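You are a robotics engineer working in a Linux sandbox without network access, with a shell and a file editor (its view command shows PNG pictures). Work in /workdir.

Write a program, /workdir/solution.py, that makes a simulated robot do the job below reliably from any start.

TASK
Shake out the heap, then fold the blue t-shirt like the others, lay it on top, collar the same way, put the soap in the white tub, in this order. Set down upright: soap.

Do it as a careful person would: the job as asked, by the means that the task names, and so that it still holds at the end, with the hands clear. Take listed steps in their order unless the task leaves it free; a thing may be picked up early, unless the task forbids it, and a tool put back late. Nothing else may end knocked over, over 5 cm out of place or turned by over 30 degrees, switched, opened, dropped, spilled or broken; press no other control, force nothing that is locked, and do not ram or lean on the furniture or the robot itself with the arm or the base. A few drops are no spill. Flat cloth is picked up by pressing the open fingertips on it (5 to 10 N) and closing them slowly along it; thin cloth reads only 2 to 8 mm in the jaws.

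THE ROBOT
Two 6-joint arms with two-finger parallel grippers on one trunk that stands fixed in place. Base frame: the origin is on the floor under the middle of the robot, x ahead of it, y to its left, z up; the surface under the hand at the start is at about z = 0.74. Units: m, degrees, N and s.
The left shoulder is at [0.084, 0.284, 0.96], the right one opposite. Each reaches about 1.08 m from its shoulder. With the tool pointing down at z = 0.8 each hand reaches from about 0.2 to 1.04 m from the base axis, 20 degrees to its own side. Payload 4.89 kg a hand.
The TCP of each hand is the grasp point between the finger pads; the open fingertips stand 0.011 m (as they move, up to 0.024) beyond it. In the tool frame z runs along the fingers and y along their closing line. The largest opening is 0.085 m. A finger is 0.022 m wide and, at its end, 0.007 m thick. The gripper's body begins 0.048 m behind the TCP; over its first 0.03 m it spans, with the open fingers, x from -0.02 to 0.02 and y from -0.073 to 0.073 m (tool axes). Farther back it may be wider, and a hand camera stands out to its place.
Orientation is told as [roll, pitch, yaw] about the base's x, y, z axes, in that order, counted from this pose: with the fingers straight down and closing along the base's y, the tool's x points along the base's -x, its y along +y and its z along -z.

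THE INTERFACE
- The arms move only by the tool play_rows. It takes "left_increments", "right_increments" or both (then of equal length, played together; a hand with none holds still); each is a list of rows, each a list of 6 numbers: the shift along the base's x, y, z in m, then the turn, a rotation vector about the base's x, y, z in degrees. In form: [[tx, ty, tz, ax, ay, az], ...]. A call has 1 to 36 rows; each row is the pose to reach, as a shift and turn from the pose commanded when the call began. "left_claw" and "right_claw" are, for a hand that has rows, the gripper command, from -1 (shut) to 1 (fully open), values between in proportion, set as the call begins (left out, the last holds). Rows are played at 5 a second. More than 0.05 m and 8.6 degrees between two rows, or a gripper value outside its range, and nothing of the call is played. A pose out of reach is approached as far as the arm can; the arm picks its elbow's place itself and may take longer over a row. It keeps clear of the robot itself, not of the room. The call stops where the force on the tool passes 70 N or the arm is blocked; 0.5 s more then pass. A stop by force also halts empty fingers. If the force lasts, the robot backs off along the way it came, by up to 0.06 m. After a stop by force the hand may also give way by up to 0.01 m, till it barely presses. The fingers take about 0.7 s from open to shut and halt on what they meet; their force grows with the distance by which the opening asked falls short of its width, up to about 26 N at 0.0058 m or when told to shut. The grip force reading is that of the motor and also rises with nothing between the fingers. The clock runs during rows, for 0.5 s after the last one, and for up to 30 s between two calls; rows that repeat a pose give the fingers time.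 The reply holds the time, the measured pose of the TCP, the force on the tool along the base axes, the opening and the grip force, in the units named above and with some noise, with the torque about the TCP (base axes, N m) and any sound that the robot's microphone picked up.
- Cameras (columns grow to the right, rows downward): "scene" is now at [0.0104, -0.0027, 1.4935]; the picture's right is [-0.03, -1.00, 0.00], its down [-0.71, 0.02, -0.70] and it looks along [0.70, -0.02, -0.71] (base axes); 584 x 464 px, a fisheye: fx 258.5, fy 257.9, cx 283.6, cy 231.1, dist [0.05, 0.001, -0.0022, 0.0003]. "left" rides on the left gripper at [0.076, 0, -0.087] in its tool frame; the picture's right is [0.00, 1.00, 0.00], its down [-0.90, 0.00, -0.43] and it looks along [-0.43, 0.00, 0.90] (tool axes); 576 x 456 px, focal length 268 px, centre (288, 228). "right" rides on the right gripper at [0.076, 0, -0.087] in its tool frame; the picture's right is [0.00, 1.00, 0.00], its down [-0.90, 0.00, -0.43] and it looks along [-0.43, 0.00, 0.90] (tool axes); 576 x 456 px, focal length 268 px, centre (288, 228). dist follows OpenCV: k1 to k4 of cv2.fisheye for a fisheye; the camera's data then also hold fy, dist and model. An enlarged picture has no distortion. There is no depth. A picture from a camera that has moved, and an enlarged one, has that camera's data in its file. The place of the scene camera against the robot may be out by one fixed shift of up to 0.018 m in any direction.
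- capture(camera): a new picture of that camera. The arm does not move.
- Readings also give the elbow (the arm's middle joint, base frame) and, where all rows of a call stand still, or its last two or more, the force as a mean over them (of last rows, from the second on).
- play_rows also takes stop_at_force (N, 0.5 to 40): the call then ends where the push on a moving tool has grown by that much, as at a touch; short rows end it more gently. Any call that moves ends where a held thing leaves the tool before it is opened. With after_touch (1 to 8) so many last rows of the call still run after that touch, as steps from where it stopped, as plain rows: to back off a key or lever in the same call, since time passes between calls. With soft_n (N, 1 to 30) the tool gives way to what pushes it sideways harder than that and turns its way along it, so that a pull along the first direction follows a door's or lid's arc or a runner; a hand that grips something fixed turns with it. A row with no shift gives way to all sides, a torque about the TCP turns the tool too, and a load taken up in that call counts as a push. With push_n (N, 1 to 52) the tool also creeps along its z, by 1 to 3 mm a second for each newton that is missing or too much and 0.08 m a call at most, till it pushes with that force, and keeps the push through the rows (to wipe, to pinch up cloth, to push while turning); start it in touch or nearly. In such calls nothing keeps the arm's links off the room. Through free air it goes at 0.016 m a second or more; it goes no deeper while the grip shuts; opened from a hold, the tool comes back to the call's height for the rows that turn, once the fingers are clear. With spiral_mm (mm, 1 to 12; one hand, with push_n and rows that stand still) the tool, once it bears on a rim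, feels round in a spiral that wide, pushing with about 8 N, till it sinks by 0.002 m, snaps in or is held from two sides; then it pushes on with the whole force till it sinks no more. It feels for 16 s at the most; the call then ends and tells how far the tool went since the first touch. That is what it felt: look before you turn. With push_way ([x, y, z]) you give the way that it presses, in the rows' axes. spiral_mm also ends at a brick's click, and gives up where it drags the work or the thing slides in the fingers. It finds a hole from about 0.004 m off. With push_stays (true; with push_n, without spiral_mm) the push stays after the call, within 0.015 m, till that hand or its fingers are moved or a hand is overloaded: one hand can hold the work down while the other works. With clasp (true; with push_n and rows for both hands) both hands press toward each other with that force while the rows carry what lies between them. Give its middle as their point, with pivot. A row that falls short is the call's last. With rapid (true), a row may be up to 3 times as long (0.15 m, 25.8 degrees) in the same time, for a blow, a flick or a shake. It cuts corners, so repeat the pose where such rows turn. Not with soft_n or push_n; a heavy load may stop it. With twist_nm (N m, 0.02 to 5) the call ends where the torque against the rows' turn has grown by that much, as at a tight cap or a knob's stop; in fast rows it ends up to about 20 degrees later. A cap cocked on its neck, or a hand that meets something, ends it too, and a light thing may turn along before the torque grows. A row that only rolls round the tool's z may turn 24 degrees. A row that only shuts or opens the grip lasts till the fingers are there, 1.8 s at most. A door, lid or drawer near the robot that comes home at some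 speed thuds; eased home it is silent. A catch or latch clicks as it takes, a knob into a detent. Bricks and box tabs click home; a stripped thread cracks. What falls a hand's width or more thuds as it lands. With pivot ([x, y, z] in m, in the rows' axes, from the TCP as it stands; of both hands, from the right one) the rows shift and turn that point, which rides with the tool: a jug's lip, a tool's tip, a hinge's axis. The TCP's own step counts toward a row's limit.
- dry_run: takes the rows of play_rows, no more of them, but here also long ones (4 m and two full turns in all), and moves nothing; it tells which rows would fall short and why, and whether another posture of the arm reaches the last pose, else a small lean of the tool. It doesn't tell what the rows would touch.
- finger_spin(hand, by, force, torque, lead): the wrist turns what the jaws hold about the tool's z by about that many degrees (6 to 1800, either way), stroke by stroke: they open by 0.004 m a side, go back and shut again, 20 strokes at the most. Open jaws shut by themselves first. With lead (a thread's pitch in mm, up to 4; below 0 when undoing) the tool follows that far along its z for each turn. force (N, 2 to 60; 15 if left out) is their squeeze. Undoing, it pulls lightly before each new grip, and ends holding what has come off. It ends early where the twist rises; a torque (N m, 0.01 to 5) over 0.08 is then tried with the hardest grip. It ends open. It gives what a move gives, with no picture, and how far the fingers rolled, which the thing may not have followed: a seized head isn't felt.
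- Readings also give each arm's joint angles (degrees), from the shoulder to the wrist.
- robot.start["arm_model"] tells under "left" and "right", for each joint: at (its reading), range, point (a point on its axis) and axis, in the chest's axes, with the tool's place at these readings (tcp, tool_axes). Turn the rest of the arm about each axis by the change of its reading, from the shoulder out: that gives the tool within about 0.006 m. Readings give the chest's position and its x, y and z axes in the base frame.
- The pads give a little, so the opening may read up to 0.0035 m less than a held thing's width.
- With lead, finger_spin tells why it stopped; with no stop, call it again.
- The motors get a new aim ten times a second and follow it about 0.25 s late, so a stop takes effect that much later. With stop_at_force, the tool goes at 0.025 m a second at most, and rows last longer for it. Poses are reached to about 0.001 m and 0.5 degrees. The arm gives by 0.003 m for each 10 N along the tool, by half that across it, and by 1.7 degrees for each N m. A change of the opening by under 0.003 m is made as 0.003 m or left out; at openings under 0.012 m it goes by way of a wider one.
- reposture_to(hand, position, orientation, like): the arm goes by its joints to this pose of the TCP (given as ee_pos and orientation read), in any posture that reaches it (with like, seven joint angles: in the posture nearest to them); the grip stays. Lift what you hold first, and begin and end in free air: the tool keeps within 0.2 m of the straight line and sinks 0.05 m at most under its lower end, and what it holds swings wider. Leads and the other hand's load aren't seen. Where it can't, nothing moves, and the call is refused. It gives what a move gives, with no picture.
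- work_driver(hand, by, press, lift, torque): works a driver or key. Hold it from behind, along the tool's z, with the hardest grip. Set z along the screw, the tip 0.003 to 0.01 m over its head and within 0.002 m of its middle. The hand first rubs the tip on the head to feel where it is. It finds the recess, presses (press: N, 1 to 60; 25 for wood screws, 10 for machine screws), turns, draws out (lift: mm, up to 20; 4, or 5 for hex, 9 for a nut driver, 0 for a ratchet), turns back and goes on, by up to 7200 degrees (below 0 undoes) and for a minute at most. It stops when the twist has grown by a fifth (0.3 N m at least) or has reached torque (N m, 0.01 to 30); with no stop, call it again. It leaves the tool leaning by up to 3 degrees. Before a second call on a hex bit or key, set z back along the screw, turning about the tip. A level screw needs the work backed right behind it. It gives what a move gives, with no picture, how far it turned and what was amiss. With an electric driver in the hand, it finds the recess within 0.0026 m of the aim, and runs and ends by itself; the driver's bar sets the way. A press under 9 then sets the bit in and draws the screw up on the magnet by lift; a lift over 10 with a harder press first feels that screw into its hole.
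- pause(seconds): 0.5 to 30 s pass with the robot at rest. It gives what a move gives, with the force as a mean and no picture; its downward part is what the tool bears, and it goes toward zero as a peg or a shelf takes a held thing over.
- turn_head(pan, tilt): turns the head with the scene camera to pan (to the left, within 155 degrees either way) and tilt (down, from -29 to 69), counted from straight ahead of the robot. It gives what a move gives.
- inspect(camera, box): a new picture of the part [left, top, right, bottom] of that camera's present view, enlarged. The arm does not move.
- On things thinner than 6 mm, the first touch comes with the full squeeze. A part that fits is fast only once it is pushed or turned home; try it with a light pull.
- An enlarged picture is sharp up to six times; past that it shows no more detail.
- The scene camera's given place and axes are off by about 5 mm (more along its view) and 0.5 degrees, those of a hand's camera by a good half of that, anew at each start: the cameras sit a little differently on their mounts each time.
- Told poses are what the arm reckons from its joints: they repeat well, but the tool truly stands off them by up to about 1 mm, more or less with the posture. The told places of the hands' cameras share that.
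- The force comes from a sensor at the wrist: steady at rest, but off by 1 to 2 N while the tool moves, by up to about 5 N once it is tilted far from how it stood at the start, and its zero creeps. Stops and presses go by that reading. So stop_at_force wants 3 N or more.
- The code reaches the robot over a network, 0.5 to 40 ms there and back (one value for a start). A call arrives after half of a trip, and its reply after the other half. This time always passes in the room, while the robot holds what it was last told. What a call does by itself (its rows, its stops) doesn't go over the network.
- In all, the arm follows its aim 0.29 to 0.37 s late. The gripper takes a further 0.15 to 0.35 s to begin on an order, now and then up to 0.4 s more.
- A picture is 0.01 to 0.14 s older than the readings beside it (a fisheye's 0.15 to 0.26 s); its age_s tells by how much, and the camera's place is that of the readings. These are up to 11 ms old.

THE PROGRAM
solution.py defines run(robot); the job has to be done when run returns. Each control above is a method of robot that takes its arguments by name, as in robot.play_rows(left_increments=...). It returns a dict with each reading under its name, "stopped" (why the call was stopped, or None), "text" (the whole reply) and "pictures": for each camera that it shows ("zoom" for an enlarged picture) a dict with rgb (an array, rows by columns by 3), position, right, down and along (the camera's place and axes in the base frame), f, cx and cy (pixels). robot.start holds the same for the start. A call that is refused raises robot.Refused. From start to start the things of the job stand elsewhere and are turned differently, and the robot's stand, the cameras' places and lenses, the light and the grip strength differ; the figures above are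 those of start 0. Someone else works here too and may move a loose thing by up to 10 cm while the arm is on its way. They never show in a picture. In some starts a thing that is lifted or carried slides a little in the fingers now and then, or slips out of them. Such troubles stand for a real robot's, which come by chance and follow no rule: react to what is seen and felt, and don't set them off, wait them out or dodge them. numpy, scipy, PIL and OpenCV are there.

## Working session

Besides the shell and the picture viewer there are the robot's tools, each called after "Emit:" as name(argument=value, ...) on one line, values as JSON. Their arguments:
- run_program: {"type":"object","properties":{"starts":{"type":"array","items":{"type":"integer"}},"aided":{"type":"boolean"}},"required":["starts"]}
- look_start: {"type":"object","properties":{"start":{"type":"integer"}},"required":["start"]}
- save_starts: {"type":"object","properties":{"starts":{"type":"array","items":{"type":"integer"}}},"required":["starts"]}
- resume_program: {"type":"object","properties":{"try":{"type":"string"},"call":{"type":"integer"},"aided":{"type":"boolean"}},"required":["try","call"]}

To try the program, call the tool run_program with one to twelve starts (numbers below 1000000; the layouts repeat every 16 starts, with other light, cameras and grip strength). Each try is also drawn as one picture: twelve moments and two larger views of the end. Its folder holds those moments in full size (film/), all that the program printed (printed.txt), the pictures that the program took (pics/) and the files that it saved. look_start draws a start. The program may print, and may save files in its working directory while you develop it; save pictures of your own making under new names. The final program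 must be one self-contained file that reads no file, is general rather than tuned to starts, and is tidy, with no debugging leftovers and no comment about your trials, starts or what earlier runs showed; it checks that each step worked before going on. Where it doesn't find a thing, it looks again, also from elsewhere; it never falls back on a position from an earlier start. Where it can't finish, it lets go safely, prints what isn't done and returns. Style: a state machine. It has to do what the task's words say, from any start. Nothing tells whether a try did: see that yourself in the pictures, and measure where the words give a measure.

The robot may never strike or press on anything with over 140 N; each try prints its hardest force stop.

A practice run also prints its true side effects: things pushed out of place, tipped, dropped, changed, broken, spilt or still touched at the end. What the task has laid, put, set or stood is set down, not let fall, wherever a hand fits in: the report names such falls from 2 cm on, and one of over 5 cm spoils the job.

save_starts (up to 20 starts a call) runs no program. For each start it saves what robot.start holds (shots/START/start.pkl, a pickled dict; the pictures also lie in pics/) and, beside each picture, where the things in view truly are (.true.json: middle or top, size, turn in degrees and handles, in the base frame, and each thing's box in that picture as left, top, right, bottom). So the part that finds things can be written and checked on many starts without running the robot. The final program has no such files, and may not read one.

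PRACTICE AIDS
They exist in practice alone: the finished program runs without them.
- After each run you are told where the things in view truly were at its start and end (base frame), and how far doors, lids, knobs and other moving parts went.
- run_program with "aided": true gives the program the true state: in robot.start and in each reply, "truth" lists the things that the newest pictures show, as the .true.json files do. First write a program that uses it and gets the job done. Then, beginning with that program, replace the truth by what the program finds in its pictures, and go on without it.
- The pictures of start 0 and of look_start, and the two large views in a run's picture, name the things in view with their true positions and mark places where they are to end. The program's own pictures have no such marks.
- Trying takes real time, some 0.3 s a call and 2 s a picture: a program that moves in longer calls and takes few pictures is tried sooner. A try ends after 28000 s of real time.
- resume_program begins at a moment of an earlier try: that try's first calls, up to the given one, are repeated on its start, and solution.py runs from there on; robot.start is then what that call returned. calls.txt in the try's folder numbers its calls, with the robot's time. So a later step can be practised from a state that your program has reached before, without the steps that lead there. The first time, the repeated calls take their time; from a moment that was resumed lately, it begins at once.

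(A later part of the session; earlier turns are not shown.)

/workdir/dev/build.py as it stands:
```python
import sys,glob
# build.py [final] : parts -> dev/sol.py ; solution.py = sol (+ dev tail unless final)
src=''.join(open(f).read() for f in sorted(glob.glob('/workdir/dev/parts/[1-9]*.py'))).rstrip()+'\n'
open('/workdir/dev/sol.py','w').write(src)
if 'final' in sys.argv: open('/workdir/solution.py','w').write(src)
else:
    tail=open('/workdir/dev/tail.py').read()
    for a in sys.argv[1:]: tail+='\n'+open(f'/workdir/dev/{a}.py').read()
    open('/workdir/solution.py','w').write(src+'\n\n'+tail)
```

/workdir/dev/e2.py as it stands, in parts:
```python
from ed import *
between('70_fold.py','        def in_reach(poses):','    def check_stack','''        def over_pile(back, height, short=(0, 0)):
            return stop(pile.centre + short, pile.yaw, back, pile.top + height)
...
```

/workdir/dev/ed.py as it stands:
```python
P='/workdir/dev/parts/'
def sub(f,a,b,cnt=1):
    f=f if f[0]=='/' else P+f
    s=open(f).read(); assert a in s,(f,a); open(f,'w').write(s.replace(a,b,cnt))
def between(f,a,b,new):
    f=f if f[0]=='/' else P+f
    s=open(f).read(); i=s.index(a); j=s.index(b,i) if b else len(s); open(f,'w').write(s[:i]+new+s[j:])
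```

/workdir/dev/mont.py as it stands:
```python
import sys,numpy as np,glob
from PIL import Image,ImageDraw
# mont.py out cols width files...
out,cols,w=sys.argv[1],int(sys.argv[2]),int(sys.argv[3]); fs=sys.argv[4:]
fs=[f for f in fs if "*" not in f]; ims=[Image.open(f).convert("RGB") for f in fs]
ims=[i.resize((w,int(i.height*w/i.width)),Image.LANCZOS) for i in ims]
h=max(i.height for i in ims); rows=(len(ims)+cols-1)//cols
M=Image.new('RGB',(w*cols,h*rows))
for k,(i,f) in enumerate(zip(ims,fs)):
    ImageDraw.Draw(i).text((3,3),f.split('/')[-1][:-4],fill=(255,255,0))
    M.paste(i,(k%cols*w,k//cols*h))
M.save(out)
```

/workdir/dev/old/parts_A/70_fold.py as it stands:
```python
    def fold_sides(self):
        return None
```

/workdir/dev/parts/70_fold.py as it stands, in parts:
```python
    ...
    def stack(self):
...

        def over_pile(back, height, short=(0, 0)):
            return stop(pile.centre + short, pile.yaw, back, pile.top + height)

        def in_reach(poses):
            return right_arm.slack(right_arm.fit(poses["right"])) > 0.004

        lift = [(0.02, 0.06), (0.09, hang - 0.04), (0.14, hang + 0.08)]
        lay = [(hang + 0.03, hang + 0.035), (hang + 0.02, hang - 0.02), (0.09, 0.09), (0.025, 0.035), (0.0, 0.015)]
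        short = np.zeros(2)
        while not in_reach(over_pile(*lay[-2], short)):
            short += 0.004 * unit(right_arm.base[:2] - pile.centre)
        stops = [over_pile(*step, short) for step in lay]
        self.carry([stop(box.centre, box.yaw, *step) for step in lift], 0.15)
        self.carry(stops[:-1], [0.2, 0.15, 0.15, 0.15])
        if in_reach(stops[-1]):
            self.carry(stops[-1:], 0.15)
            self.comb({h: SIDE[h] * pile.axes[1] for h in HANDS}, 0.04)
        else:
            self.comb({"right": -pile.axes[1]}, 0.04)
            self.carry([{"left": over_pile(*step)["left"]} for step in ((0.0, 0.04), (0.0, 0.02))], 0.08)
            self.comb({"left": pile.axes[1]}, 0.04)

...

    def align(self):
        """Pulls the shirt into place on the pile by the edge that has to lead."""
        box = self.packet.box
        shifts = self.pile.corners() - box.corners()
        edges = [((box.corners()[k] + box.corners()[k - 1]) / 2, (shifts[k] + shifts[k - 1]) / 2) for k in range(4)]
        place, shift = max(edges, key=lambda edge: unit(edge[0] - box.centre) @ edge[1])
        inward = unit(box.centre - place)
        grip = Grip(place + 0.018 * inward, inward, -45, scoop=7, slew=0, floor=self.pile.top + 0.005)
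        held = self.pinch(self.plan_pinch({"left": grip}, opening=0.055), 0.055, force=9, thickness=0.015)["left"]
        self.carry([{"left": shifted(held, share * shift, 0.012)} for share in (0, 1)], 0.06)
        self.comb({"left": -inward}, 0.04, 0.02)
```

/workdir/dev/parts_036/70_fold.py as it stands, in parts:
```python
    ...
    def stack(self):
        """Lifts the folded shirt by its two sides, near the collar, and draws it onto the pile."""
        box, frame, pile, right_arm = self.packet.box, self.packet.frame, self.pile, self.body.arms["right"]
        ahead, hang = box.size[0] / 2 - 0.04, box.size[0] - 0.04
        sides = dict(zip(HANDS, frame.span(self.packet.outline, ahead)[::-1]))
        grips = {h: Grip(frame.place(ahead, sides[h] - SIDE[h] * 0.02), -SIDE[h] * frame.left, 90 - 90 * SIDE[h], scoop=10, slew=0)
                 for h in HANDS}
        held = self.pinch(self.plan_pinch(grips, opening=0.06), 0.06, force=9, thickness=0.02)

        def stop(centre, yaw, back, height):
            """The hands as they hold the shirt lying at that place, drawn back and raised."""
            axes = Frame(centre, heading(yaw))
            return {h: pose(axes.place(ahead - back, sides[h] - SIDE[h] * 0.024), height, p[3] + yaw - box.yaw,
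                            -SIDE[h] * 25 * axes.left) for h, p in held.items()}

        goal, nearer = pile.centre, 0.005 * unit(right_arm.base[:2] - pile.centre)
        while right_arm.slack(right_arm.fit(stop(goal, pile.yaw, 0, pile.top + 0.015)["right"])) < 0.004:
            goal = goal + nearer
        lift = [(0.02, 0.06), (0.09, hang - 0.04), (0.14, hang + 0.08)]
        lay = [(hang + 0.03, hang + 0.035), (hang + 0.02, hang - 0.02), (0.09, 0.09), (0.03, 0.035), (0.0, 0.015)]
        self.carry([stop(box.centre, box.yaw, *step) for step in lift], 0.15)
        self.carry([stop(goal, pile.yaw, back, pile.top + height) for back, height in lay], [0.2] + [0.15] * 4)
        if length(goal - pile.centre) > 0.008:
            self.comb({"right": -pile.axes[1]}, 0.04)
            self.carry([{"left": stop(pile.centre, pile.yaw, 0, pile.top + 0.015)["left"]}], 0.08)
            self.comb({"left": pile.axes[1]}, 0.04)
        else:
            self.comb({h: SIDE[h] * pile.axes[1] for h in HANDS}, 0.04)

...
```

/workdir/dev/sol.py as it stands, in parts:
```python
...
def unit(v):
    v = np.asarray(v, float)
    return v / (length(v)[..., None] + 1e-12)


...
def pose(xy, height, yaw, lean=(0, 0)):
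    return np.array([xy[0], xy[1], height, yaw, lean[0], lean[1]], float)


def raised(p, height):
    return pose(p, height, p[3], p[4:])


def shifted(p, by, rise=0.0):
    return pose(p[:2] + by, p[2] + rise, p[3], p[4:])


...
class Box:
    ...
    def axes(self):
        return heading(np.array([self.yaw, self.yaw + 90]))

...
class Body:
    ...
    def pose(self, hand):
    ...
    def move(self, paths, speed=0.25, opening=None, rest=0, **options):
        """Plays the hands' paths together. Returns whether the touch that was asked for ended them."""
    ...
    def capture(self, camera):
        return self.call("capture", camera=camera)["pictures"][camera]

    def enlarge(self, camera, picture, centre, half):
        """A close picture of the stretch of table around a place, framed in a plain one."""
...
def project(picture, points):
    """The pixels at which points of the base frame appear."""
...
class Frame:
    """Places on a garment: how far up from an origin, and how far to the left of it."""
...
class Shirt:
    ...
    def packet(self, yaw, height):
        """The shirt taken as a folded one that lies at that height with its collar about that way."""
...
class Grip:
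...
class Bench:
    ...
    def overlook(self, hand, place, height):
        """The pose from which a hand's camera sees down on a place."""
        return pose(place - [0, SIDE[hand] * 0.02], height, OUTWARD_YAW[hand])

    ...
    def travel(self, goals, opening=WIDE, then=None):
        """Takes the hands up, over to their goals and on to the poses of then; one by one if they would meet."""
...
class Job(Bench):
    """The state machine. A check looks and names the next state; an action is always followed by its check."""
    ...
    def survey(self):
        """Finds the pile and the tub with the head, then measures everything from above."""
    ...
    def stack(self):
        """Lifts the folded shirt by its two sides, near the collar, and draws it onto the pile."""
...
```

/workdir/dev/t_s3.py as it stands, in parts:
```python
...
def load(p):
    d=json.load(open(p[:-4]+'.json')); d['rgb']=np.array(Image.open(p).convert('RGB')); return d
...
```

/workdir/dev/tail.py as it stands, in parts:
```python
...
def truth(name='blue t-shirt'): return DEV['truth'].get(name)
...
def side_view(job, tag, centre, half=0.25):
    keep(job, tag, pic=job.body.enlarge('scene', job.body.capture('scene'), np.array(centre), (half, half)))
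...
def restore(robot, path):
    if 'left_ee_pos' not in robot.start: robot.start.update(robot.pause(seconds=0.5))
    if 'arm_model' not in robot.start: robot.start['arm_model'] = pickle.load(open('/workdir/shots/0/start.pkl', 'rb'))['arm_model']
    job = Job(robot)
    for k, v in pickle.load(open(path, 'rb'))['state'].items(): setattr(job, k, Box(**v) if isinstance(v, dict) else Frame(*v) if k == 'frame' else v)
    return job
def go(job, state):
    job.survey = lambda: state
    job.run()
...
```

View /workdir/dev/v/a.png

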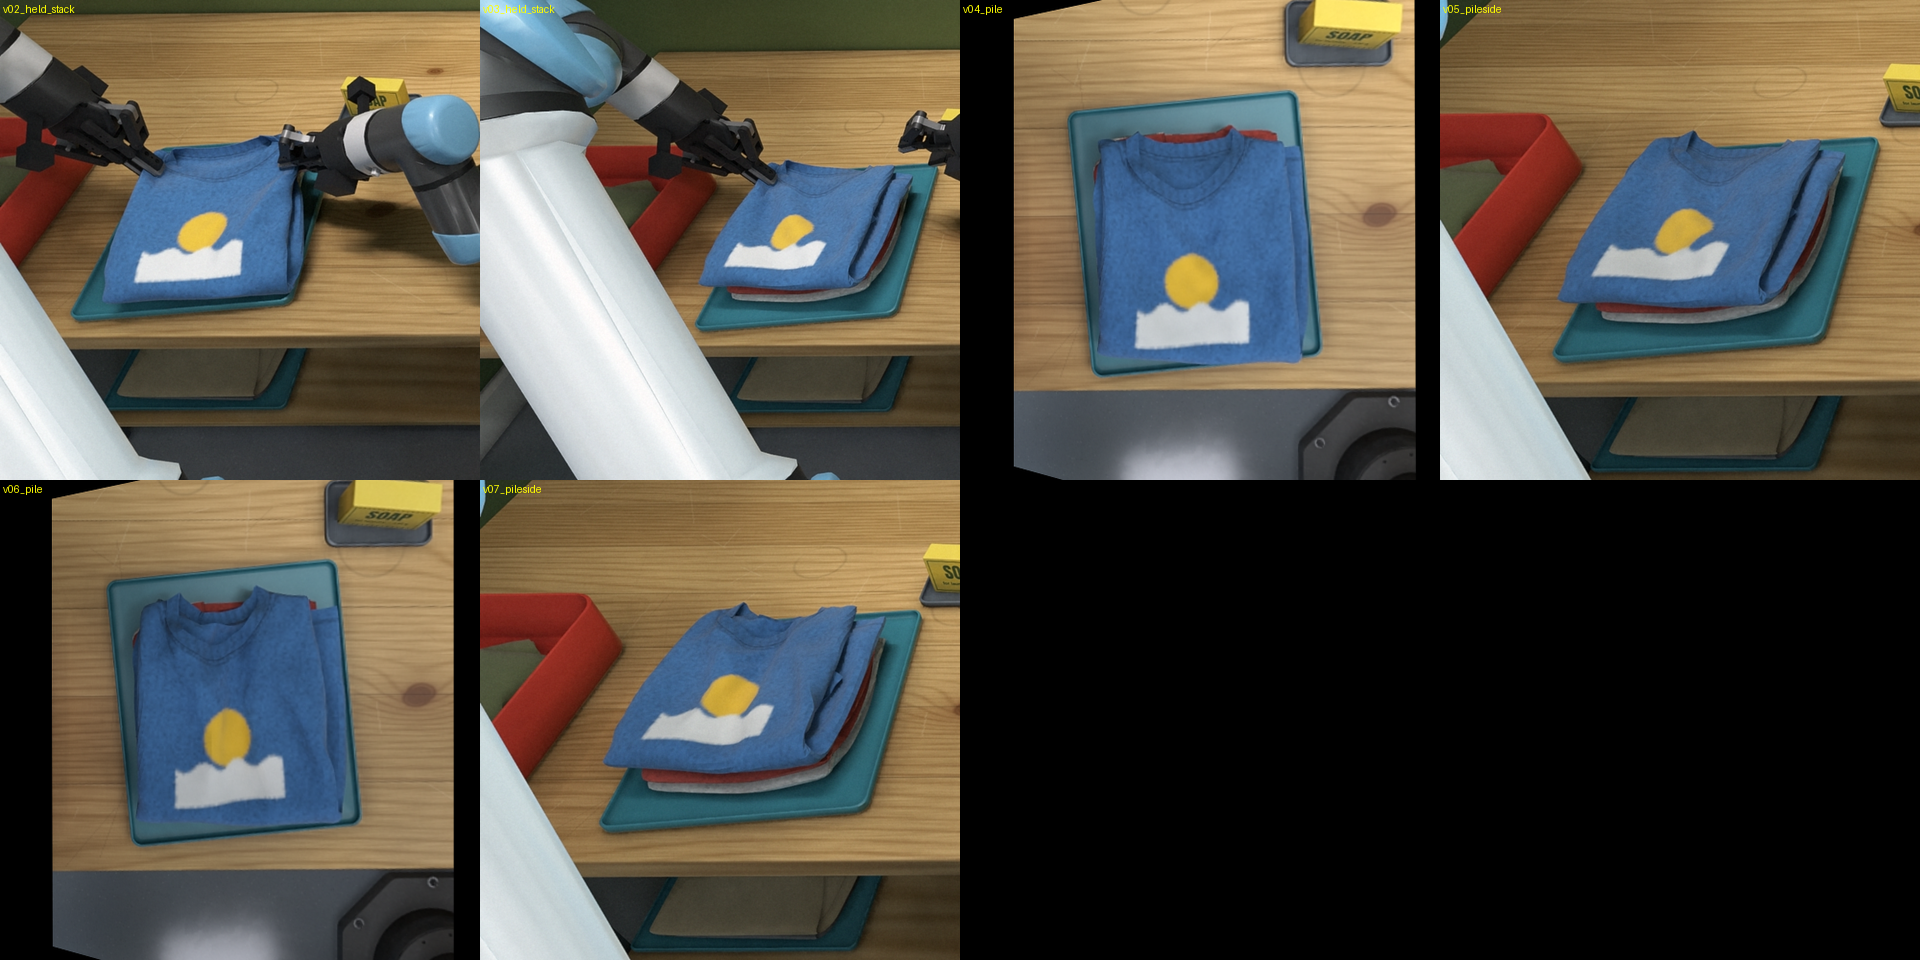

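```bash
cd /workdir/dev; cat > e3.py <<'E'
from ed import *
sub('70_fold.py','(0.09, 0.09), (0.025, 0.035), (0.0, 0.015)]','(0.09, 0.09), (0.03, 0.04), (0.008, 0.027), (0.0, 0.015)]')
sub('70_fold.py','[0.2, 0.15, 0.15, 0.15])','[0.2] + [0.15] * 4)')
sub('70_fold.py','((0.0, 0.04), (0.0, 0.02))','((-0.004, 0.04), (-0.002, 0.02))')
between('70_fold.py','    def align(self):','        grip = Grip(place + 0.018','''    def align(self):
        """Pulls the shirt into place on the pile by the corner that has to lead."""
        box = self.packet.box
        corners = box.corners()
        shifts = replace(self.pile, size=box.size).corners() - corners
        pulls = [(corners[k] + 0.035 * unit(corners[(k + turn) % 4] - corners[k]),
                  unit(corners[(k - turn) % 4] - corners[k]), shifts[k]) for k, turn in product(range(4), (1, -1))]
        place, inward, shift = min(pulls, key=lambda pull: pull[1] @ pull[2])
''')
sub('70_fold.py','shifted(held, share * shift, 0.012)','shifted(held, share * (shift + 0.006 * inward), 0.015)')
E
python3 e3.py; python3 build.py x9; cd ..; grep -hE "^PIC v[0-9]+_(smooth|hem|fold_side|fold_half|pile) " -H runs/03[0-5]_start*/log.txt runs/02*/log.txt | grep -v None | awk '{print $1,$2,$NF}' | sed 's/runs.//;s/.log.txt:PIC//' | grep -B3 -A1 fold_half | tr '\n' ';' | sed 's/--;/\n/g' | cut -c1-260
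```

```text
032_start60 v01_fold_side 0.775);035_start60 v01_fold_side 0.775);035_start60 v02_fold_half 0.775);035_start60 v03_pile 0.822);
027_start7 v02_fold_side 0.77);027_start7 v03_fold_side 0.796);027_start7 v04_fold_side 0.78);027_start7 v05_fold_half 0.781);027_start7 v06_fold_half 0.781);027_start7 v07_fold_half 0.783);027_start7 v08_fold_half 0.783);027_start7 v09_fold_half 0.787);027_st
028_start7 v05_fold_side 0.782);028_start7 v06_fold_side 0.794);028_start7 v07_fold_side 0.794);028_start7 v08_fold_half 0.795);028_start7 v09_fold_half 0.795);028_start7 v10_fold_half 0.795);029_start7 v01_smooth 0.766);029_start7 v02_fold_side 0.77);029_star
```

Emit:
resume_program(try="036_start220", call=140, aided=true)

```text
start 220: the program ran to its end; ended at 314 s after 27 calls; force stops 0; side effects: none; picture: runs/039_start220/film.png
truly, at the start (base frame, m): blue t-shirt middle [0.765, 0.13, 0.775], its own corners (two of the hem, then the upper outer ends) [[0.684, 0.135, 0.742], [0.76, 0.153, 0.741], [0.782, 0.032, 0.741], [0.704, 0.203, 0.743]], the middle of its top edge [0.856, 0.077, 0.741], 17% lying open; soap middle [0.901, 0.401, 0.772], turned 85.0 degrees; wash tub top [0.731, -0.302, 0.744], turned -83.0 degrees; white tub middle [0.731, -0.302, 0.777], turned -83.0 degrees; folded red t-shirt middle [0.672, 0.564, 0.775], turned -84.0 degrees
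truly, at the end (base frame, m): blue t-shirt middle [0.664, 0.562, 0.798], its own corners (two of the hem, then the upper outer ends) [[0.746, 0.62, 0.795], [0.775, 0.51, 0.79], [0.689, 0.491, 0.794], [0.641, 0.656, 0.803]], the middle of its top edge [0.778, 0.582, 0.791], 27% lying open; soap middle [0.901, 0.401, 0.772], turned 85.0 degrees; wash tub top [0.731, -0.302, 0.744], turned -83.0 degrees
```

```bash
cd /workdir; cut -c1-210 runs/039_start220/log.txt | sed -n 8,50p; python3 dev/mont.py dev/v/a.png 4 480 runs/039_start220/v0[2-9]*.png
```

```text
STATE stack  t283 real 12 call 7
  #8 t286 l(0.715 0.193 0.020|5 1 -10) F0,-0,-0 o60.5 r(0.729 0.014 0.020|185 -1 10) F-0,1,0 o60.5
  #9 t289 l(0.715 0.189 0.001|5 1 -10) F-1,2,8 o60.8 r(0.729 0.018 0.000|185 -1 10) F-2,-1,8 o61.1
  #10 t290 l(0.716 0.186 0.009|5 1 -11) F-0,-5,8 o5.6 r(0.730 0.022 0.008|185 -1 11) F-1,7,7 o16.3 stopped in row 1 (left hand): the held thing left the tool; the commanded pose is now the measured one
  #11 t293 l(0.576 0.175 0.262|5 2 -24) F0,-4,-2 o5.1 r(0.589 0.009 0.262|184 -2 24) F-1,5,-0 o10.9
  #12 t299 l(0.701 0.613 0.072|6 2 -25) F-1,-3,-0 o4.8 r(0.716 0.448 0.072|186 23 58) F-3,3,2 o9.9
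PIC v02_held_stack call 14 ([[0.712, 0.582, 0.797], [0.752, 0.467, 0.812], [0.67, 0.454, 0.79], [0.603, 0.612, 0.804]], [0.737, 0.536, 0.825], 0.25, 0.843)
  #15 t301 r(0.718 0.447 0.073|186 23 58) F-2,1,2 o40.3
  #16 t302 r(0.723 0.397 0.133|186 23 58) F-2,0,1 o40.0
  #17 t304 l(0.737 0.653 0.065|5 3 -25) F-0,-0,0 o4.8
PIC v03_held_stack call 19 ([[0.746, 0.621, 0.794], [0.775, 0.51, 0.79], [0.689, 0.491, 0.795], [0.641, 0.656, 0.803]], [0.777, 0.583, 0.798], 0.27, 0.824)
  #20 t306 l(0.737 0.653 0.065|5 3 -25) F-0,0,-1 o40.0
  #21 t307 l(0.732 0.703 0.125|5 3 -25) F-1,1,0 o40.0
STATE check_stack  t307 real 289 call 21
  #22 t311 l(0.700 0.546 0.460|-90 0 0) F0,-0,-0 o85.1 r(0.726 -0.287 0.420|90 -0 -0) F-0,1,-0 o85.1
PIC v04_pile call 24 ([[0.746, 0.62, 0.795], [0.775, 0.51, 0.79], [0.689, 0.491, 0.794], [0.641, 0.656, 0.803]], [0.778, 0.582, 0.791], 0.27, 0.823)
PIC v05_pileside call 26 ([[0.746, 0.62, 0.795], [0.775, 0.51, 0.79], [0.689, 0.491, 0.794], [0.641, 0.656, 0.803]], [0.778, 0.582, 0.791], 0.27, 0.823)
PACKET size [0.237 0.221] model [0.234 0.211] out 0.009 fill 0.974 sun [0.147 0.011] offset [-0.004 -0.003] turn -1.7
  #27 t314 l(0.480 0.700 0.400|-90 -0 -0) F0,-1,1 o85.1 r(0.480 -0.700 0.399|90 -0 -0) F0,1,-0 o85.1
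Not done: put the soap in the tub
END real 306
```

View /workdir/dev/v/a.png

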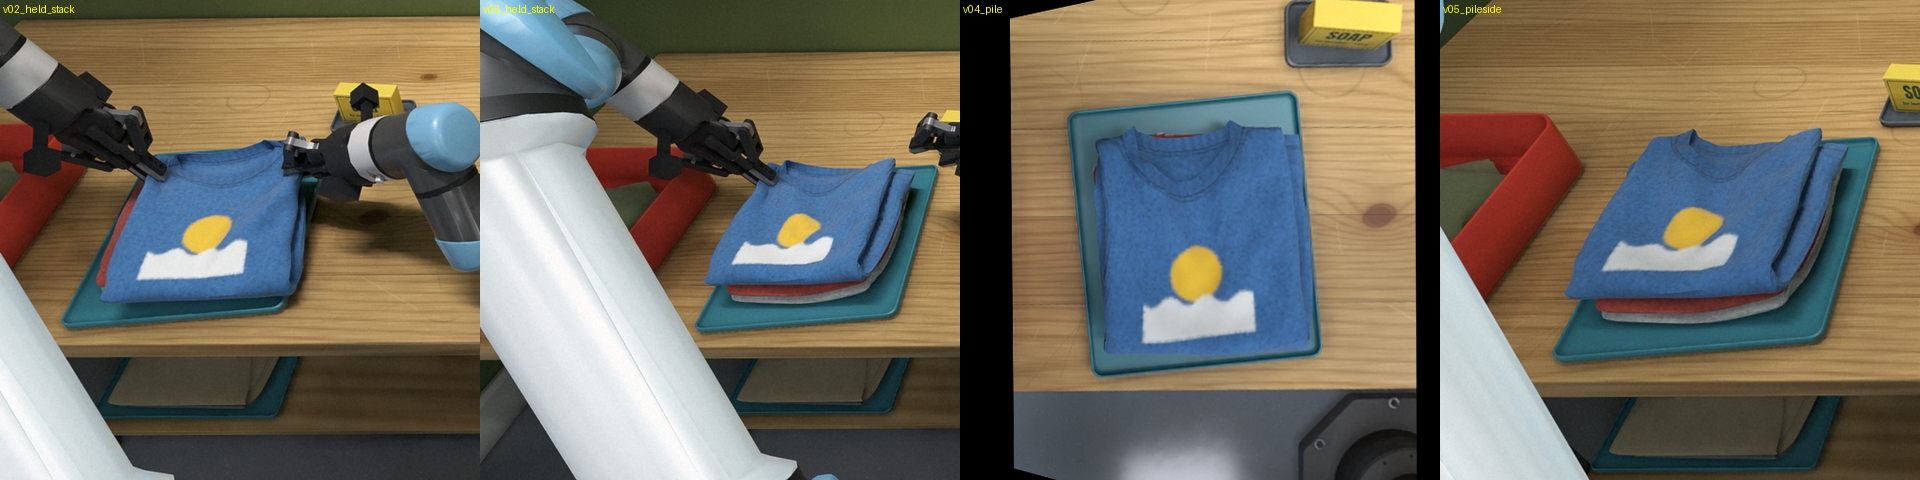

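```bash
cd /workdir; wc -l runs/039_start220/calls.txt; cat > dev/x10.py <<'E'
def stereo(job, tag):
    pics = []
    for d in ((0.0, 0.0), (0.05, 0.0), (0.0, 0.05), (-0.05, 0.0)):
        job.travel({"left": job.overlook("left", job.pile.centre + d, 0.33)})
        pics.append(job.body.enlarge("left", job.body.capture("left"), job.pile.centre, (0.17, 0.15)))
    pickle.dump(dict(pics=pics, centre=job.pile.centre), open(tag + '.pkl', 'wb')); print(tag, truth())
def main(robot):
    job = restore(robot, '/workdir/runs/039_start220/v04_pile.pkl')
    stereo(job, 'st0')
    fr = Frame(job.pile.centre, job.pile.axes[0])
    for up in (0.07, 0.02, -0.03, -0.075):
        p = pose(fr.place(up, 0), 0, job.pile.yaw)
        job.body.move({'left': [raised(p, 0.1)]}, 0.4, 0.085)
        job.body.move({'left': [raised(p, job.pile.top - 0.006), raised(p, 0.1)]}, 0.2)
    stereo(job, 'st1')
    side_view(job, 'side', job.pile.centre, 0.17)
E
python3 dev/build.py x10
```

```text
167 runs/039_start220/calls.txt
```

Emit:
resume_program(try="039_start220", call=166, aided=true)

```text
start 220: the program ran to its end; ended at 335 s after 34 calls; force stops 0; side effects: none; picture: runs/040_start220/film.png
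truly, at the start (base frame, m): blue t-shirt middle [0.765, 0.13, 0.775], its own corners (two of the hem, then the upper outer ends) [[0.684, 0.135, 0.742], [0.76, 0.153, 0.741], [0.782, 0.032, 0.741], [0.704, 0.203, 0.743]], the middle of its top edge [0.856, 0.077, 0.741], 17% lying open; soap middle [0.901, 0.401, 0.772], turned 85.0 degrees; wash tub top [0.731, -0.302, 0.744], turned -83.0 degrees; white tub middle [0.731, -0.302, 0.777], turned -83.0 degrees; folded red t-shirt middle [0.672, 0.564, 0.775], turned -84.0 degrees
truly, at the end (base frame, m): blue t-shirt middle [0.664, 0.562, 0.798], its own corners (two of the hem, then the upper outer ends) [[0.746, 0.62, 0.795], [0.775, 0.51, 0.79], [0.689, 0.491, 0.794], [0.641, 0.656, 0.803]], the middle of its top edge [0.779, 0.581, 0.791], 27% lying open; soap middle [0.901, 0.401, 0.772], turned 85.0 degrees; wash tub top [0.731, -0.302, 0.744], turned -83.0 degrees; folded red t-shirt middle [0.672, 0.564, 0.775], turned -84.0 degrees; folded white t-shirt middle [0.682, 0.571, 0.754], turned -86.0 degrees; t-shirt tray middle [0.676, 0.565, 0.746], turned -85.0 degrees; white tub middle [0.731, -0.302, 0.777], turned -83.0 degrees
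```

```bash
cd /workdir/dev; cut -c1-250 ../runs/040_start220/log.txt | grep -E "^st|END"; cat > t_st.py <<'E'
import sys,pickle,numpy as np,cv2
from PIL import Image, ImageDraw
from sol import *
def hmap(f,hs=np.arange(0.0,0.095,0.001),half=(0.14,0.14)):
    d=pickle.load(open(f,'rb')); c=np.array(d['centre']); g=0.001
    r,cc=np.indices(np.round(2*np.array(half)/g).astype(int)); xy=c+half-g*np.stack([r,cc],-1)
    best=[];rg=[]
    for h in hs:
        ims=[]
        for p in d['pics']:
            px=project(p,np.dstack([xy,np.full(r.shape,0.74+h)])).astype(np.float32)
            im=cv2.remap(p['rgb'],px,None,cv2.INTER_LINEAR).astype(np.float32)
            if p is d['pics'][0]: rg.append(im)
            l=np.log(im.mean(2)+4); l=cv2.GaussianBlur(l,(0,0),0.8)-cv2.GaussianBlur(l,(0,0),3.5)
            ims.append(l/np.sqrt(cv2.GaussianBlur(l*l,(0,0),4)+1e-5))
        best.append(sum(cv2.GaussianBlur(a*b,(0,0),4) for i,a in enumerate(ims) for b in ims[:i]))
    k=np.argmax(best,0); H=cv2.medianBlur(hs[k].astype(np.float32),5)
    return H,np.take_along_axis(np.array(rg),k[None,...,None],0)[0].astype(np.uint8)
if __name__=='__main__':
    base=float(sys.argv[1]); out=[]
    for f in sys.argv[2:]:
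        H,rgb=hmap(f); m=(rgb[...,2]>rgb[...,0]*1.4)|(H>base+0.005)
        print(f,np.percentile(H[m]-base,[5,25,50,75,95,99]).round(3))
        col=cv2.applyColorMap(np.clip((H-base)/0.045*255,0,255).astype(np.uint8),cv2.COLORMAP_TURBO)[...,::-1]
        out.append(np.vstack([rgb,col]))
    im=np.hstack(out); Image.fromarray(im).resize((int(im.shape[1]*1.6),int(im.shape[0]*1.6))).save('v/a.png')
E
python3 t_st.py 0.045 ../runs/040_start220/st0.pkl ../runs/040_start220/st1.pkl
```

```text
st0 {'name': 'blue t-shirt', 'centre': [0.664, 0.562, 0.798], 'corners': [[0.558, 0.663, 0.797], [0.56, 0.458, 0.8], [0.781, 0.459, 0.786], [0.774, 0.672, 0.789]], 'top_z': 0.823, 'own_corners': [[0.746, 0.62, 0.795], [0.775, 0.51, 0.79], [0.689, 0.4
st1 {'name': 'blue t-shirt', 'centre': [0.664, 0.562, 0.798], 'corners': [[0.558, 0.663, 0.796], [0.56, 0.458, 0.801], [0.781, 0.459, 0.786], [0.774, 0.672, 0.789]], 'top_z': 0.823, 'own_corners': [[0.746, 0.62, 0.795], [0.775, 0.51, 0.79], [0.689, 0
END real 393
../runs/040_start220/st0.pkl [-0.03   0.009  0.024  0.031  0.046  0.049]
../runs/040_start220/st1.pkl [-0.03   0.008  0.023  0.029  0.045  0.049]
```

View /workdir/dev/v/a.png

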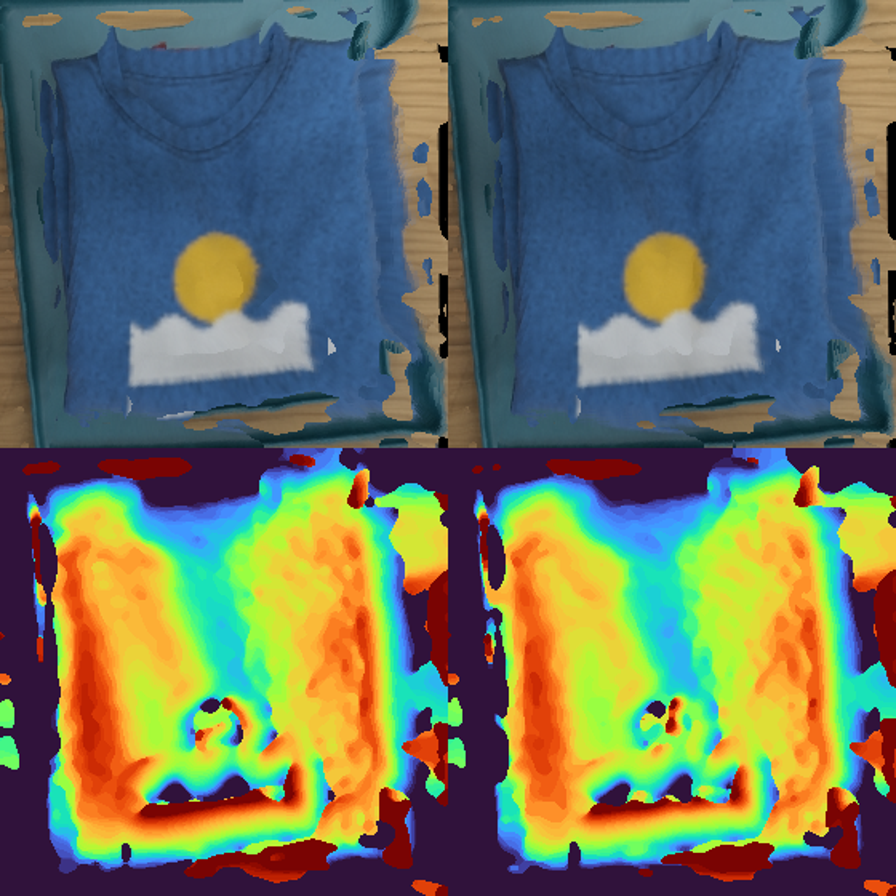

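```bash
cd /workdir; for f in runs/0[0-3]*/log.txt; do n=$(grep -c "^STATE\|^PIC" $f); awk -v f=$f '/^STATE/{st=$2" "$3} /^PIC/{pic=$2} /^  #.*held thing left/{print f, pic, st, substr($0,1,150)}' $f; done | sed 's/runs.//;s/.log.txt//' | cut -c1-210; cat runs/03[016]_*/log.txt | grep -cE "^STATE (spread|draw|retrieve|fold_side|fold_half|stack)"
```

```text
036_start214 v05_side spread shoulders   #64 t138 l(0.514 0.088 0.183|49 -3 -15) F-0,1,-0 o3.2 r(0.695 -0.066 0.182|49 -0 0) F1,-0,-0 o0.0 stopped in row 5 (right hand): the held thing left
036_start220 v03_open spread open   #38 t72 l(0.655 0.271 0.212|-58 0 0) F-0,0,0 o0.0 r(0.593 0.066 0.213|37 -0 -0) F-0,-0,-0 o3.2 stopped in row 4 (left hand): the held thing left the
039_start220 v01_fold_half stack t283   #10 t290 l(0.716 0.186 0.009|5 1 -11) F-0,-5,8 o5.6 r(0.730 0.022 0.008|185 -1 11) F-1,7,7 o16.3 stopped in row 1 (left hand): the held thing left t
375
```

```bash
cd /workdir/dev; python3 - <<'E'
from ed import *
sub('70_fold.py','(0.008, 0.027), (0.0, 0.015)]','(0.008, 0.027), (-0.002, 0.015)]')
E
cat > x11.py <<'E'
def main(robot):
    job = Job(robot); job.MOST_ACTIONS = 8; job.MOST_TROUBLES = 5
    job.survey(); job.steps_done = 3
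    spot = job.spot
    job.spot = lambda depth, aside=0.0: spot(max(depth, min(0.47, 0.93 - job.edge)), aside)
    go(job, job.check_soap)
E
python3 build.py x11
```

```text
(no output)
```

Emit:
run_program(starts=[300,301,302,303,304,305,306,307,308,309,310,311])

```text
start 300: the program ran to its end; ended at 127 s after 82 calls; force stops 0; side effects: none; picture: runs/041_start300/film.png
truly, at the start (base frame, m): blue t-shirt middle [0.765, 0.13, 0.775], its own corners (two of the hem, then the upper outer ends) [[0.684, 0.135, 0.742], [0.76, 0.153, 0.741], [0.782, 0.032, 0.741], [0.704, 0.203, 0.743]], the middle of its top edge [0.856, 0.077, 0.741], 17% lying open; soap middle [0.901, 0.401, 0.772], turned 85.0 degrees; wash tub top [0.731, -0.302, 0.744], turned -83.0 degrees; folded red t-shirt middle [0.672, 0.564, 0.775], turned -84.0 degrees; white tub middle [0.731, -0.302, 0.777], turned -83.0 degrees; folded white t-shirt middle [0.682, 0.571, 0.754], turned -86.0 degrees; t-shirt tray middle [0.676, 0.565, 0.746], turned -85.0 degrees
truly, at the end (base frame, m): blue t-shirt middle [0.765, 0.13, 0.775], its own corners (two of the hem, then the upper outer ends) [[0.684, 0.135, 0.742], [0.76, 0.153, 0.741], [0.782, 0.032, 0.741], [0.704, 0.203, 0.743]], the middle of its top edge [0.856, 0.077, 0.741], 17% lying open; soap middle [0.892, 0.4, 0.772], turned 89.0 degrees; wash tub top [0.731, -0.302, 0.744], turned -83.0 degrees

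start 301: the program ran to its end; ended at 100 s after 67 calls; force stops 0; side effects: none; picture: runs/041_start301/film.png
truly, at the start (base frame, m): blue t-shirt middle [0.697, 0.06, 0.775], its own corners (two of the hem, then the upper outer ends) [[0.778, 0.056, 0.742], [0.702, 0.037, 0.741], [0.68, 0.158, 0.741], [0.758, -0.013, 0.743]], the middle of its top edge [0.606, 0.113, 0.741], 17% lying open; soap middle [0.879, 0.327, 0.772], turned 162.0 degrees; wash tub top [0.658, -0.354, 0.744], turned -84.0 degrees; white tub middle [0.658, -0.354, 0.777], turned -84.0 degrees; folded red t-shirt middle [0.615, 0.46, 0.775], turned -90.0 degrees; folded white t-shirt middle [0.621, 0.462, 0.754], turned -91.0 degrees; t-shirt tray middle [0.619, 0.461, 0.746], turned -90.0 degrees; small dish middle [0.879, 0.327, 0.745], turned 167.0 degrees
truly, at the end (base frame, m): blue t-shirt middle [0.697, 0.06, 0.775], its own corners (two of the hem, then the upper outer ends) [[0.778, 0.056, 0.742], [0.702, 0.037, 0.741], [0.68, 0.158, 0.741], [0.758, -0.013, 0.743]], the middle of its top edge [0.606, 0.113, 0.741], 17% lying open; soap middle [0.881, 0.333, 0.772], turned 163.0 degrees; wash tub top [0.658, -0.354, 0.744], turned -84.0 degrees

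start 302: the program ran to its end; ended at 102 s after 67 calls; force stops 0; side effects: none; picture: runs/041_start302/film.png
truly, at the start (base frame, m): blue t-shirt middle [0.765, 0.03, 0.775], its own corners (two of the hem, then the upper outer ends) [[0.684, 0.035, 0.742], [0.76, 0.053, 0.741], [0.782, -0.068, 0.741], [0.704, 0.103, 0.743]], the middle of its top edge [0.856, -0.023, 0.741], 17% lying open; soap middle [0.932, 0.332, 0.772], turned -156.0 degrees; wash tub top [0.68, -0.344, 0.744], turned -73.0 degrees; folded red t-shirt middle [0.666, 0.455, 0.775], turned -93.0 degrees; folded white t-shirt middle [0.673, 0.455, 0.754], turned -94.0 degrees; t-shirt tray middle [0.67, 0.456, 0.746], turned -94.0 degrees; white tub middle [0.68, -0.344, 0.777], turned -73.0 degrees; small dish middle [0.932, 0.332, 0.745], turned -151.0 degrees
truly, at the end (base frame, m): blue t-shirt middle [0.765, 0.03, 0.775], its own corners (two of the hem, then the upper outer ends) [[0.684, 0.035, 0.742], [0.76, 0.053, 0.741], [0.782, -0.068, 0.741], [0.704, 0.103, 0.743]], the middle of its top edge [0.856, -0.023, 0.741], 17% lying open; soap middle [0.933, 0.33, 0.772], turned -162.0 degrees; wash tub top [0.68, -0.344, 0.744], turned -73.0 degrees

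start 303: the program ran to its end; ended at 88 s after 61 calls; force stops 0; side effects: none; picture: runs/041_start303/film.png
truly, at the start (base frame, m): blue t-shirt middle [0.747, 0.01, 0.775], its own corners (two of the hem, then the upper outer ends) [[0.828, 0.006, 0.742], [0.752, -0.013, 0.741], [0.73, 0.108, 0.741], [0.808, -0.063, 0.743]], the middle of its top edge [0.656, 0.063, 0.741], 17% lying open; soap middle [0.926, 0.257, 0.772], turned 105.0 degrees; wash tub top [0.689, -0.361, 0.744], turned -88.0 degrees; white tub middle [0.689, -0.361, 0.777], turned -88.0 degrees; folded red t-shirt middle [0.681, 0.445, 0.775], turned -95.0 degrees; folded white t-shirt middle [0.687, 0.442, 0.754], turned -97.0 degrees; t-shirt tray middle [0.685, 0.445, 0.746], turned -96.0 degrees
truly, at the end (base frame, m): blue t-shirt middle [0.747, 0.01, 0.775], its own corners (two of the hem, then the upper outer ends) [[0.828, 0.006, 0.742], [0.752, -0.013, 0.741], [0.73, 0.108, 0.741], [0.808, -0.063, 0.743]], the middle of its top edge [0.656, 0.063, 0.741], 17% lying open; soap middle [0.935, 0.259, 0.772], turned 103.0 degrees; wash tub top [0.689, -0.361, 0.744], turned -88.0 degrees

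start 304: the program ran to its end; ended at 43 s after 26 calls; force stops 0; side effects: none; picture: runs/041_start304/film.png
truly, at the start (base frame, m): blue t-shirt middle [0.615, 0.13, 0.775], its own corners (two of the hem, then the upper outer ends) [[0.534, 0.135, 0.742], [0.61, 0.153, 0.741], [0.632, 0.032, 0.741], [0.554, 0.203, 0.743]], the middle of its top edge [0.706, 0.077, 0.741], 17% lying open; soap middle [0.763, 0.48, 0.772], turned 121.0 degrees; wash tub top [0.56, -0.245, 0.744], turned -102.0 degrees; folded red t-shirt middle [0.514, 0.503, 0.775], turned -87.0 degrees; folded white t-shirt middle [0.524, 0.507, 0.754], turned -88.0 degrees; white tub middle [0.56, -0.245, 0.777], turned -102.0 degrees; t-shirt tray middle [0.518, 0.504, 0.746], turned -88.0 degrees; small dish middle [0.763, 0.48, 0.745], turned 126.0 degrees
truly, at the end (base frame, m): blue t-shirt middle [0.615, 0.13, 0.775], its own corners (two of the hem, then the upper outer ends) [[0.534, 0.135, 0.742], [0.61, 0.153, 0.741], [0.632, 0.032, 0.741], [0.554, 0.203, 0.743]], the middle of its top edge [0.706, 0.077, 0.741], 17% lying open; soap middle [0.559, -0.249, 0.772], turned 121.0 degrees; wash tub top [0.56, -0.245, 0.744], turned -102.0 degrees; folded red t-shirt middle [0.514, 0.503, 0.775], turned -87.0 degrees

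start 305: the program ran to its end; ended at 51 s after 34 calls; force stops 0; side effects: none; picture: runs/041_start305/film.png
truly, at the start (base frame, m): blue t-shirt middle [0.597, 0.06, 0.775], its own corners (two of the hem, then the upper outer ends) [[0.678, 0.055, 0.742], [0.602, 0.037, 0.741], [0.58, 0.158, 0.741], [0.658, -0.013, 0.743]], the middle of its top edge [0.506, 0.113, 0.741], 17% lying open; soap middle [0.771, 0.432, 0.772], turned 93.0 degrees; wash tub top [0.531, -0.328, 0.744], turned -110.0 degrees; white tub middle [0.531, -0.328, 0.777], turned -110.0 degrees; folded red t-shirt middle [0.542, 0.426, 0.775], turned -85.0 degrees; folded white t-shirt middle [0.552, 0.432, 0.754], turned -87.0 degrees; t-shirt tray middle [0.546, 0.427, 0.746], turned -86.0 degrees; green shorts middle [0.527, 0.917, 0.777], its own corners (two of the hem, then the upper outer ends) [[0.475, 0.926, 0.745], [0.48, 0.809, 0.745], [0.588, 0.794, 0.747], [0.615, 0.944, 0.747]], the middle of its top edge [0.543, 0.839, 0.745], 18% lying open; red tub middle [0.526, 0.908, 0.777], turned -90.0 degrees
truly, at the end (base frame, m): blue t-shirt middle [0.597, 0.06, 0.775], its own corners (two of the hem, then the upper outer ends) [[0.678, 0.055, 0.742], [0.602, 0.037, 0.741], [0.58, 0.158, 0.741], [0.658, -0.013, 0.743]], the middle of its top edge [0.506, 0.113, 0.741], 17% lying open; soap middle [0.527, -0.331, 0.772], turned 94.0 degrees; wash tub top [0.531, -0.328, 0.744], turned -110.0 degrees; green shorts middle [0.527, 0.917, 0.777], its own corners (two of the hem, then the upper outer ends) [[0.475, 0.926, 0.745], [0.48, 0.809, 0.745], [0.588, 0.794, 0.747], [0.615, 0.944, 0.747]], the middle of its top edge [0.543, 0.839,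 0.745], 18% lying open

start 306: the program ran to its end; ended at 77 s after 55 calls; force stops 0; side effects: none; picture: runs/041_start306/film.png
truly, at the start (base frame, m): blue t-shirt middle [0.697, 0.01, 0.775], its own corners (two of the hem, then the upper outer ends) [[0.778, 0.005, 0.742], [0.702, -0.013, 0.741], [0.68, 0.108, 0.741], [0.758, -0.063, 0.743]], the middle of its top edge [0.606, 0.063, 0.741], 17% lying open; soap middle [0.881, 0.311, 0.772], turned -59.0 degrees; wash tub top [0.641, -0.374, 0.744], turned -101.0 degrees; folded red t-shirt middle [0.632, 0.371, 0.775], turned -84.0 degrees; folded white t-shirt middle [0.642, 0.378, 0.754], turned -86.0 degrees; t-shirt tray middle [0.636, 0.372, 0.746], turned -85.0 degrees; white tub middle [0.641, -0.374, 0.777], turned -101.0 degrees; small dish middle [0.881, 0.311, 0.745], turned -54.0 degrees
truly, at the end (base frame, m): blue t-shirt middle [0.697, 0.01, 0.775], its own corners (two of the hem, then the upper outer ends) [[0.778, 0.005, 0.742], [0.702, -0.013, 0.741], [0.68, 0.108, 0.741], [0.758, -0.063, 0.743]], the middle of its top edge [0.606, 0.063, 0.741], 17% lying open; soap middle [0.888, 0.314, 0.772], turned -61.0 degrees; wash tub top [0.641, -0.374, 0.744], turned -101.0 degrees; green shorts middle [0.627, 0.867, 0.777], its own corners (two of the hem, then the upper outer ends) [[0.575, 0.876, 0.745], [0.58, 0.759, 0.745], [0.688, 0.744, 0.747], [0.715, 0.894, 0.747]], the middle of its top edge [0.643, 0.789, 0.745], 18% lying open

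start 307: the program ran to its end; ended at 101 s after 67 calls; force stops 0; side effects: none; picture: runs/041_start307/film.png
truly, at the start (base frame, m): blue t-shirt middle [0.747, 0.11, 0.775], its own corners (two of the hem, then the upper outer ends) [[0.828, 0.105, 0.742], [0.752, 0.087, 0.741], [0.73, 0.208, 0.741], [0.808, 0.037, 0.743]], the middle of its top edge [0.656, 0.163, 0.741], 17% lying open; soap middle [0.932, 0.432, 0.772], turned 0.0 degrees; wash tub top [0.748, -0.309, 0.744], turned -84.0 degrees; white tub middle [0.748, -0.309, 0.777], turned -84.0 degrees; folded red t-shirt middle [0.682, 0.527, 0.775], turned -91.0 degrees; folded white t-shirt middle [0.689, 0.528, 0.754], turned -93.0 degrees; t-shirt tray middle [0.686, 0.528, 0.746], turned -92.0 degrees
truly, at the end (base frame, m): blue t-shirt middle [0.747, 0.11, 0.775], its own corners (two of the hem, then the upper outer ends) [[0.828, 0.105, 0.742], [0.752, 0.087, 0.741], [0.73, 0.208, 0.741], [0.808, 0.037, 0.743]], the middle of its top edge [0.656, 0.163, 0.741], 17% lying open; soap middle [0.932, 0.421, 0.772], turned -1.0 degrees; wash tub top [0.748, -0.309, 0.744], turned -84.0 degrees

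start 308: the program ran to its end; ended at 106 s after 67 calls; force stops 0; side effects: none; picture: runs/041_start308/film.png
truly, at the start (base frame, m): blue t-shirt middle [0.747, 0.01, 0.775], its own corners (two of the hem, then the upper outer ends) [[0.828, 0.005, 0.742], [0.752, -0.013, 0.741], [0.73, 0.108, 0.741], [0.808, -0.063, 0.743]], the middle of its top edge [0.656, 0.063, 0.741], 17% lying open; soap middle [0.943, 0.281, 0.772], turned 53.0 degrees; wash tub top [0.706, -0.36, 0.744], turned -68.0 degrees; folded red t-shirt middle [0.677, 0.43, 0.775], turned -83.0 degrees; folded white t-shirt middle [0.687, 0.438, 0.754], turned -85.0 degrees; t-shirt tray middle [0.681, 0.431, 0.746], turned -84.0 degrees; white tub middle [0.706, -0.36, 0.777], turned -68.0 degrees
truly, at the end (base frame, m): blue t-shirt middle [0.747, 0.01, 0.775], its own corners (two of the hem, then the upper outer ends) [[0.828, 0.005, 0.742], [0.752, -0.013, 0.741], [0.73, 0.108, 0.741], [0.808, -0.063, 0.743]], the middle of its top edge [0.656, 0.063, 0.741], 17% lying open; soap middle [0.932, 0.287, 0.772], turned 56.0 degrees; wash tub top [0.706, -0.36, 0.744], turned -68.0 degrees

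start 309: the program ran to its end; ended at 107 s after 67 calls; force stops 0; side effects: none; picture: runs/041_start309/film.png
truly, at the start (base frame, m): blue t-shirt middle [0.715, -0.02, 0.775], its own corners (two of the hem, then the upper outer ends) [[0.634, -0.015, 0.742], [0.71, 0.003, 0.741], [0.732, -0.118, 0.741], [0.654, 0.053, 0.743]], the middle of its top edge [0.806, -0.073, 0.741], 17% lying open; soap middle [0.887, 0.316, 0.772], turned 84.0 degrees; wash tub top [0.636, -0.45, 0.744], turned -80.0 degrees; folded red t-shirt middle [0.628, 0.388, 0.775], turned -80.0 degrees; folded white t-shirt middle [0.638, 0.398, 0.754], turned -82.0 degrees; t-shirt tray middle [0.632, 0.389, 0.746], turned -81.0 degrees; small dish middle [0.887, 0.316, 0.745], turned 89.0 degrees; white tub middle [0.636, -0.45, 0.777], turned -80.0 degrees
truly, at the end (base frame, m): blue t-shirt middle [0.715, -0.02, 0.775], its own corners (two of the hem, then the upper outer ends) [[0.634, -0.015, 0.742], [0.71, 0.003, 0.741], [0.732, -0.118, 0.741], [0.654, 0.053, 0.743]], the middle of its top edge [0.806, -0.073, 0.741], 17% lying open; soap middle [0.904, 0.316, 0.772], turned 89.0 degrees; wash tub top [0.636, -0.45, 0.744], turned -80.0 degrees; green shorts middle [0.627, 0.817, 0.777], its own corners (two of the hem, then the upper outer ends) [[0.575, 0.826, 0.745], [0.58, 0.709, 0.745], [0.688, 0.694, 0.747], [0.715, 0.844, 0.747]], the middle of its top edge [0.643, 0.739, 0.745], 18% lying open; red tub middle [0.626, 0.808, 0.777], turned -90.0 degrees

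start 310: the program ran to its end; ended at 44 s after 26 calls; force stops 0; side effects: none; picture: runs/041_start310/film.png
truly, at the start (base frame, m): blue t-shirt middle [0.647, 0.11, 0.775], its own corners (two of the hem, then the upper outer ends) [[0.728, 0.105, 0.742], [0.652, 0.087, 0.741], [0.63, 0.208, 0.741], [0.708, 0.037, 0.743]], the middle of its top edge [0.556, 0.163, 0.741], 17% lying open; soap middle [0.813, 0.352, 0.772], turned 90.0 degrees; wash tub top [0.571, -0.243, 0.744], turned -73.0 degrees; white tub middle [0.571, -0.243, 0.777], turned -73.0 degrees; folded red t-shirt middle [0.576, 0.508, 0.775], turned -83.0 degrees; folded white t-shirt middle [0.586, 0.516, 0.754], turned -85.0 degrees; t-shirt tray middle [0.58, 0.509, 0.746], turned -84.0 degrees; small dish middle [0.813, 0.352, 0.745], turned 95.0 degrees
truly, at the end (base frame, m): blue t-shirt middle [0.647, 0.11, 0.775], its own corners (two of the hem, then the upper outer ends) [[0.728, 0.105, 0.742], [0.652, 0.087, 0.741], [0.63, 0.208, 0.741], [0.708, 0.037, 0.743]], the middle of its top edge [0.556, 0.163, 0.741], 17% lying open; soap middle [0.565, -0.25, 0.772], turned 90.0 degrees; wash tub top [0.571, -0.243, 0.744], turned -73.0 degrees; folded red t-shirt middle [0.576, 0.508, 0.775], turned -83.0 degrees

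start 311: the program ran to its end; ended at 45 s after 28 calls; force stops 0; side effects: none; picture: runs/041_start311/film.png
truly, at the start (base frame, m): blue t-shirt middle [0.615, 0.18, 0.775], its own corners (two of the hem, then the upper outer ends) [[0.534, 0.185, 0.742], [0.61, 0.203, 0.741], [0.632, 0.082, 0.741], [0.554, 0.253, 0.743]], the middle of its top edge [0.706, 0.127, 0.741], 17% lying open; soap middle [0.783, 0.413, 0.772], turned 127.0 degrees; wash tub top [0.576, -0.235, 0.744], turned -109.0 degrees; white tub middle [0.576, -0.235, 0.777], turned -109.0 degrees; folded red t-shirt middle [0.523, 0.544, 0.775], turned -87.0 degrees; folded white t-shirt middle [0.532, 0.549, 0.754], turned -88.0 degrees; t-shirt tray middle [0.527, 0.545, 0.746], turned -88.0 degrees; small dish middle [0.783, 0.413, 0.745], turned 132.0 degrees
truly, at the end (base frame, m): blue t-shirt middle [0.615, 0.18, 0.775], its own corners (two of the hem, then the upper outer ends) [[0.534, 0.185, 0.742], [0.61, 0.203, 0.741], [0.632, 0.082, 0.741], [0.554, 0.253, 0.743]], the middle of its top edge [0.706, 0.127, 0.741], 17% lying open; soap middle [0.575, -0.243, 0.772], turned 127.0 degrees; wash tub top [0.576, -0.235, 0.744], turned -109.0 degrees; folded red t-shirt middle [0.523, 0.544, 0.775], turned -87.0 degrees; folded white t-shirt middle [0.532, 0.549, 0.754], turned -88.0 degrees
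```

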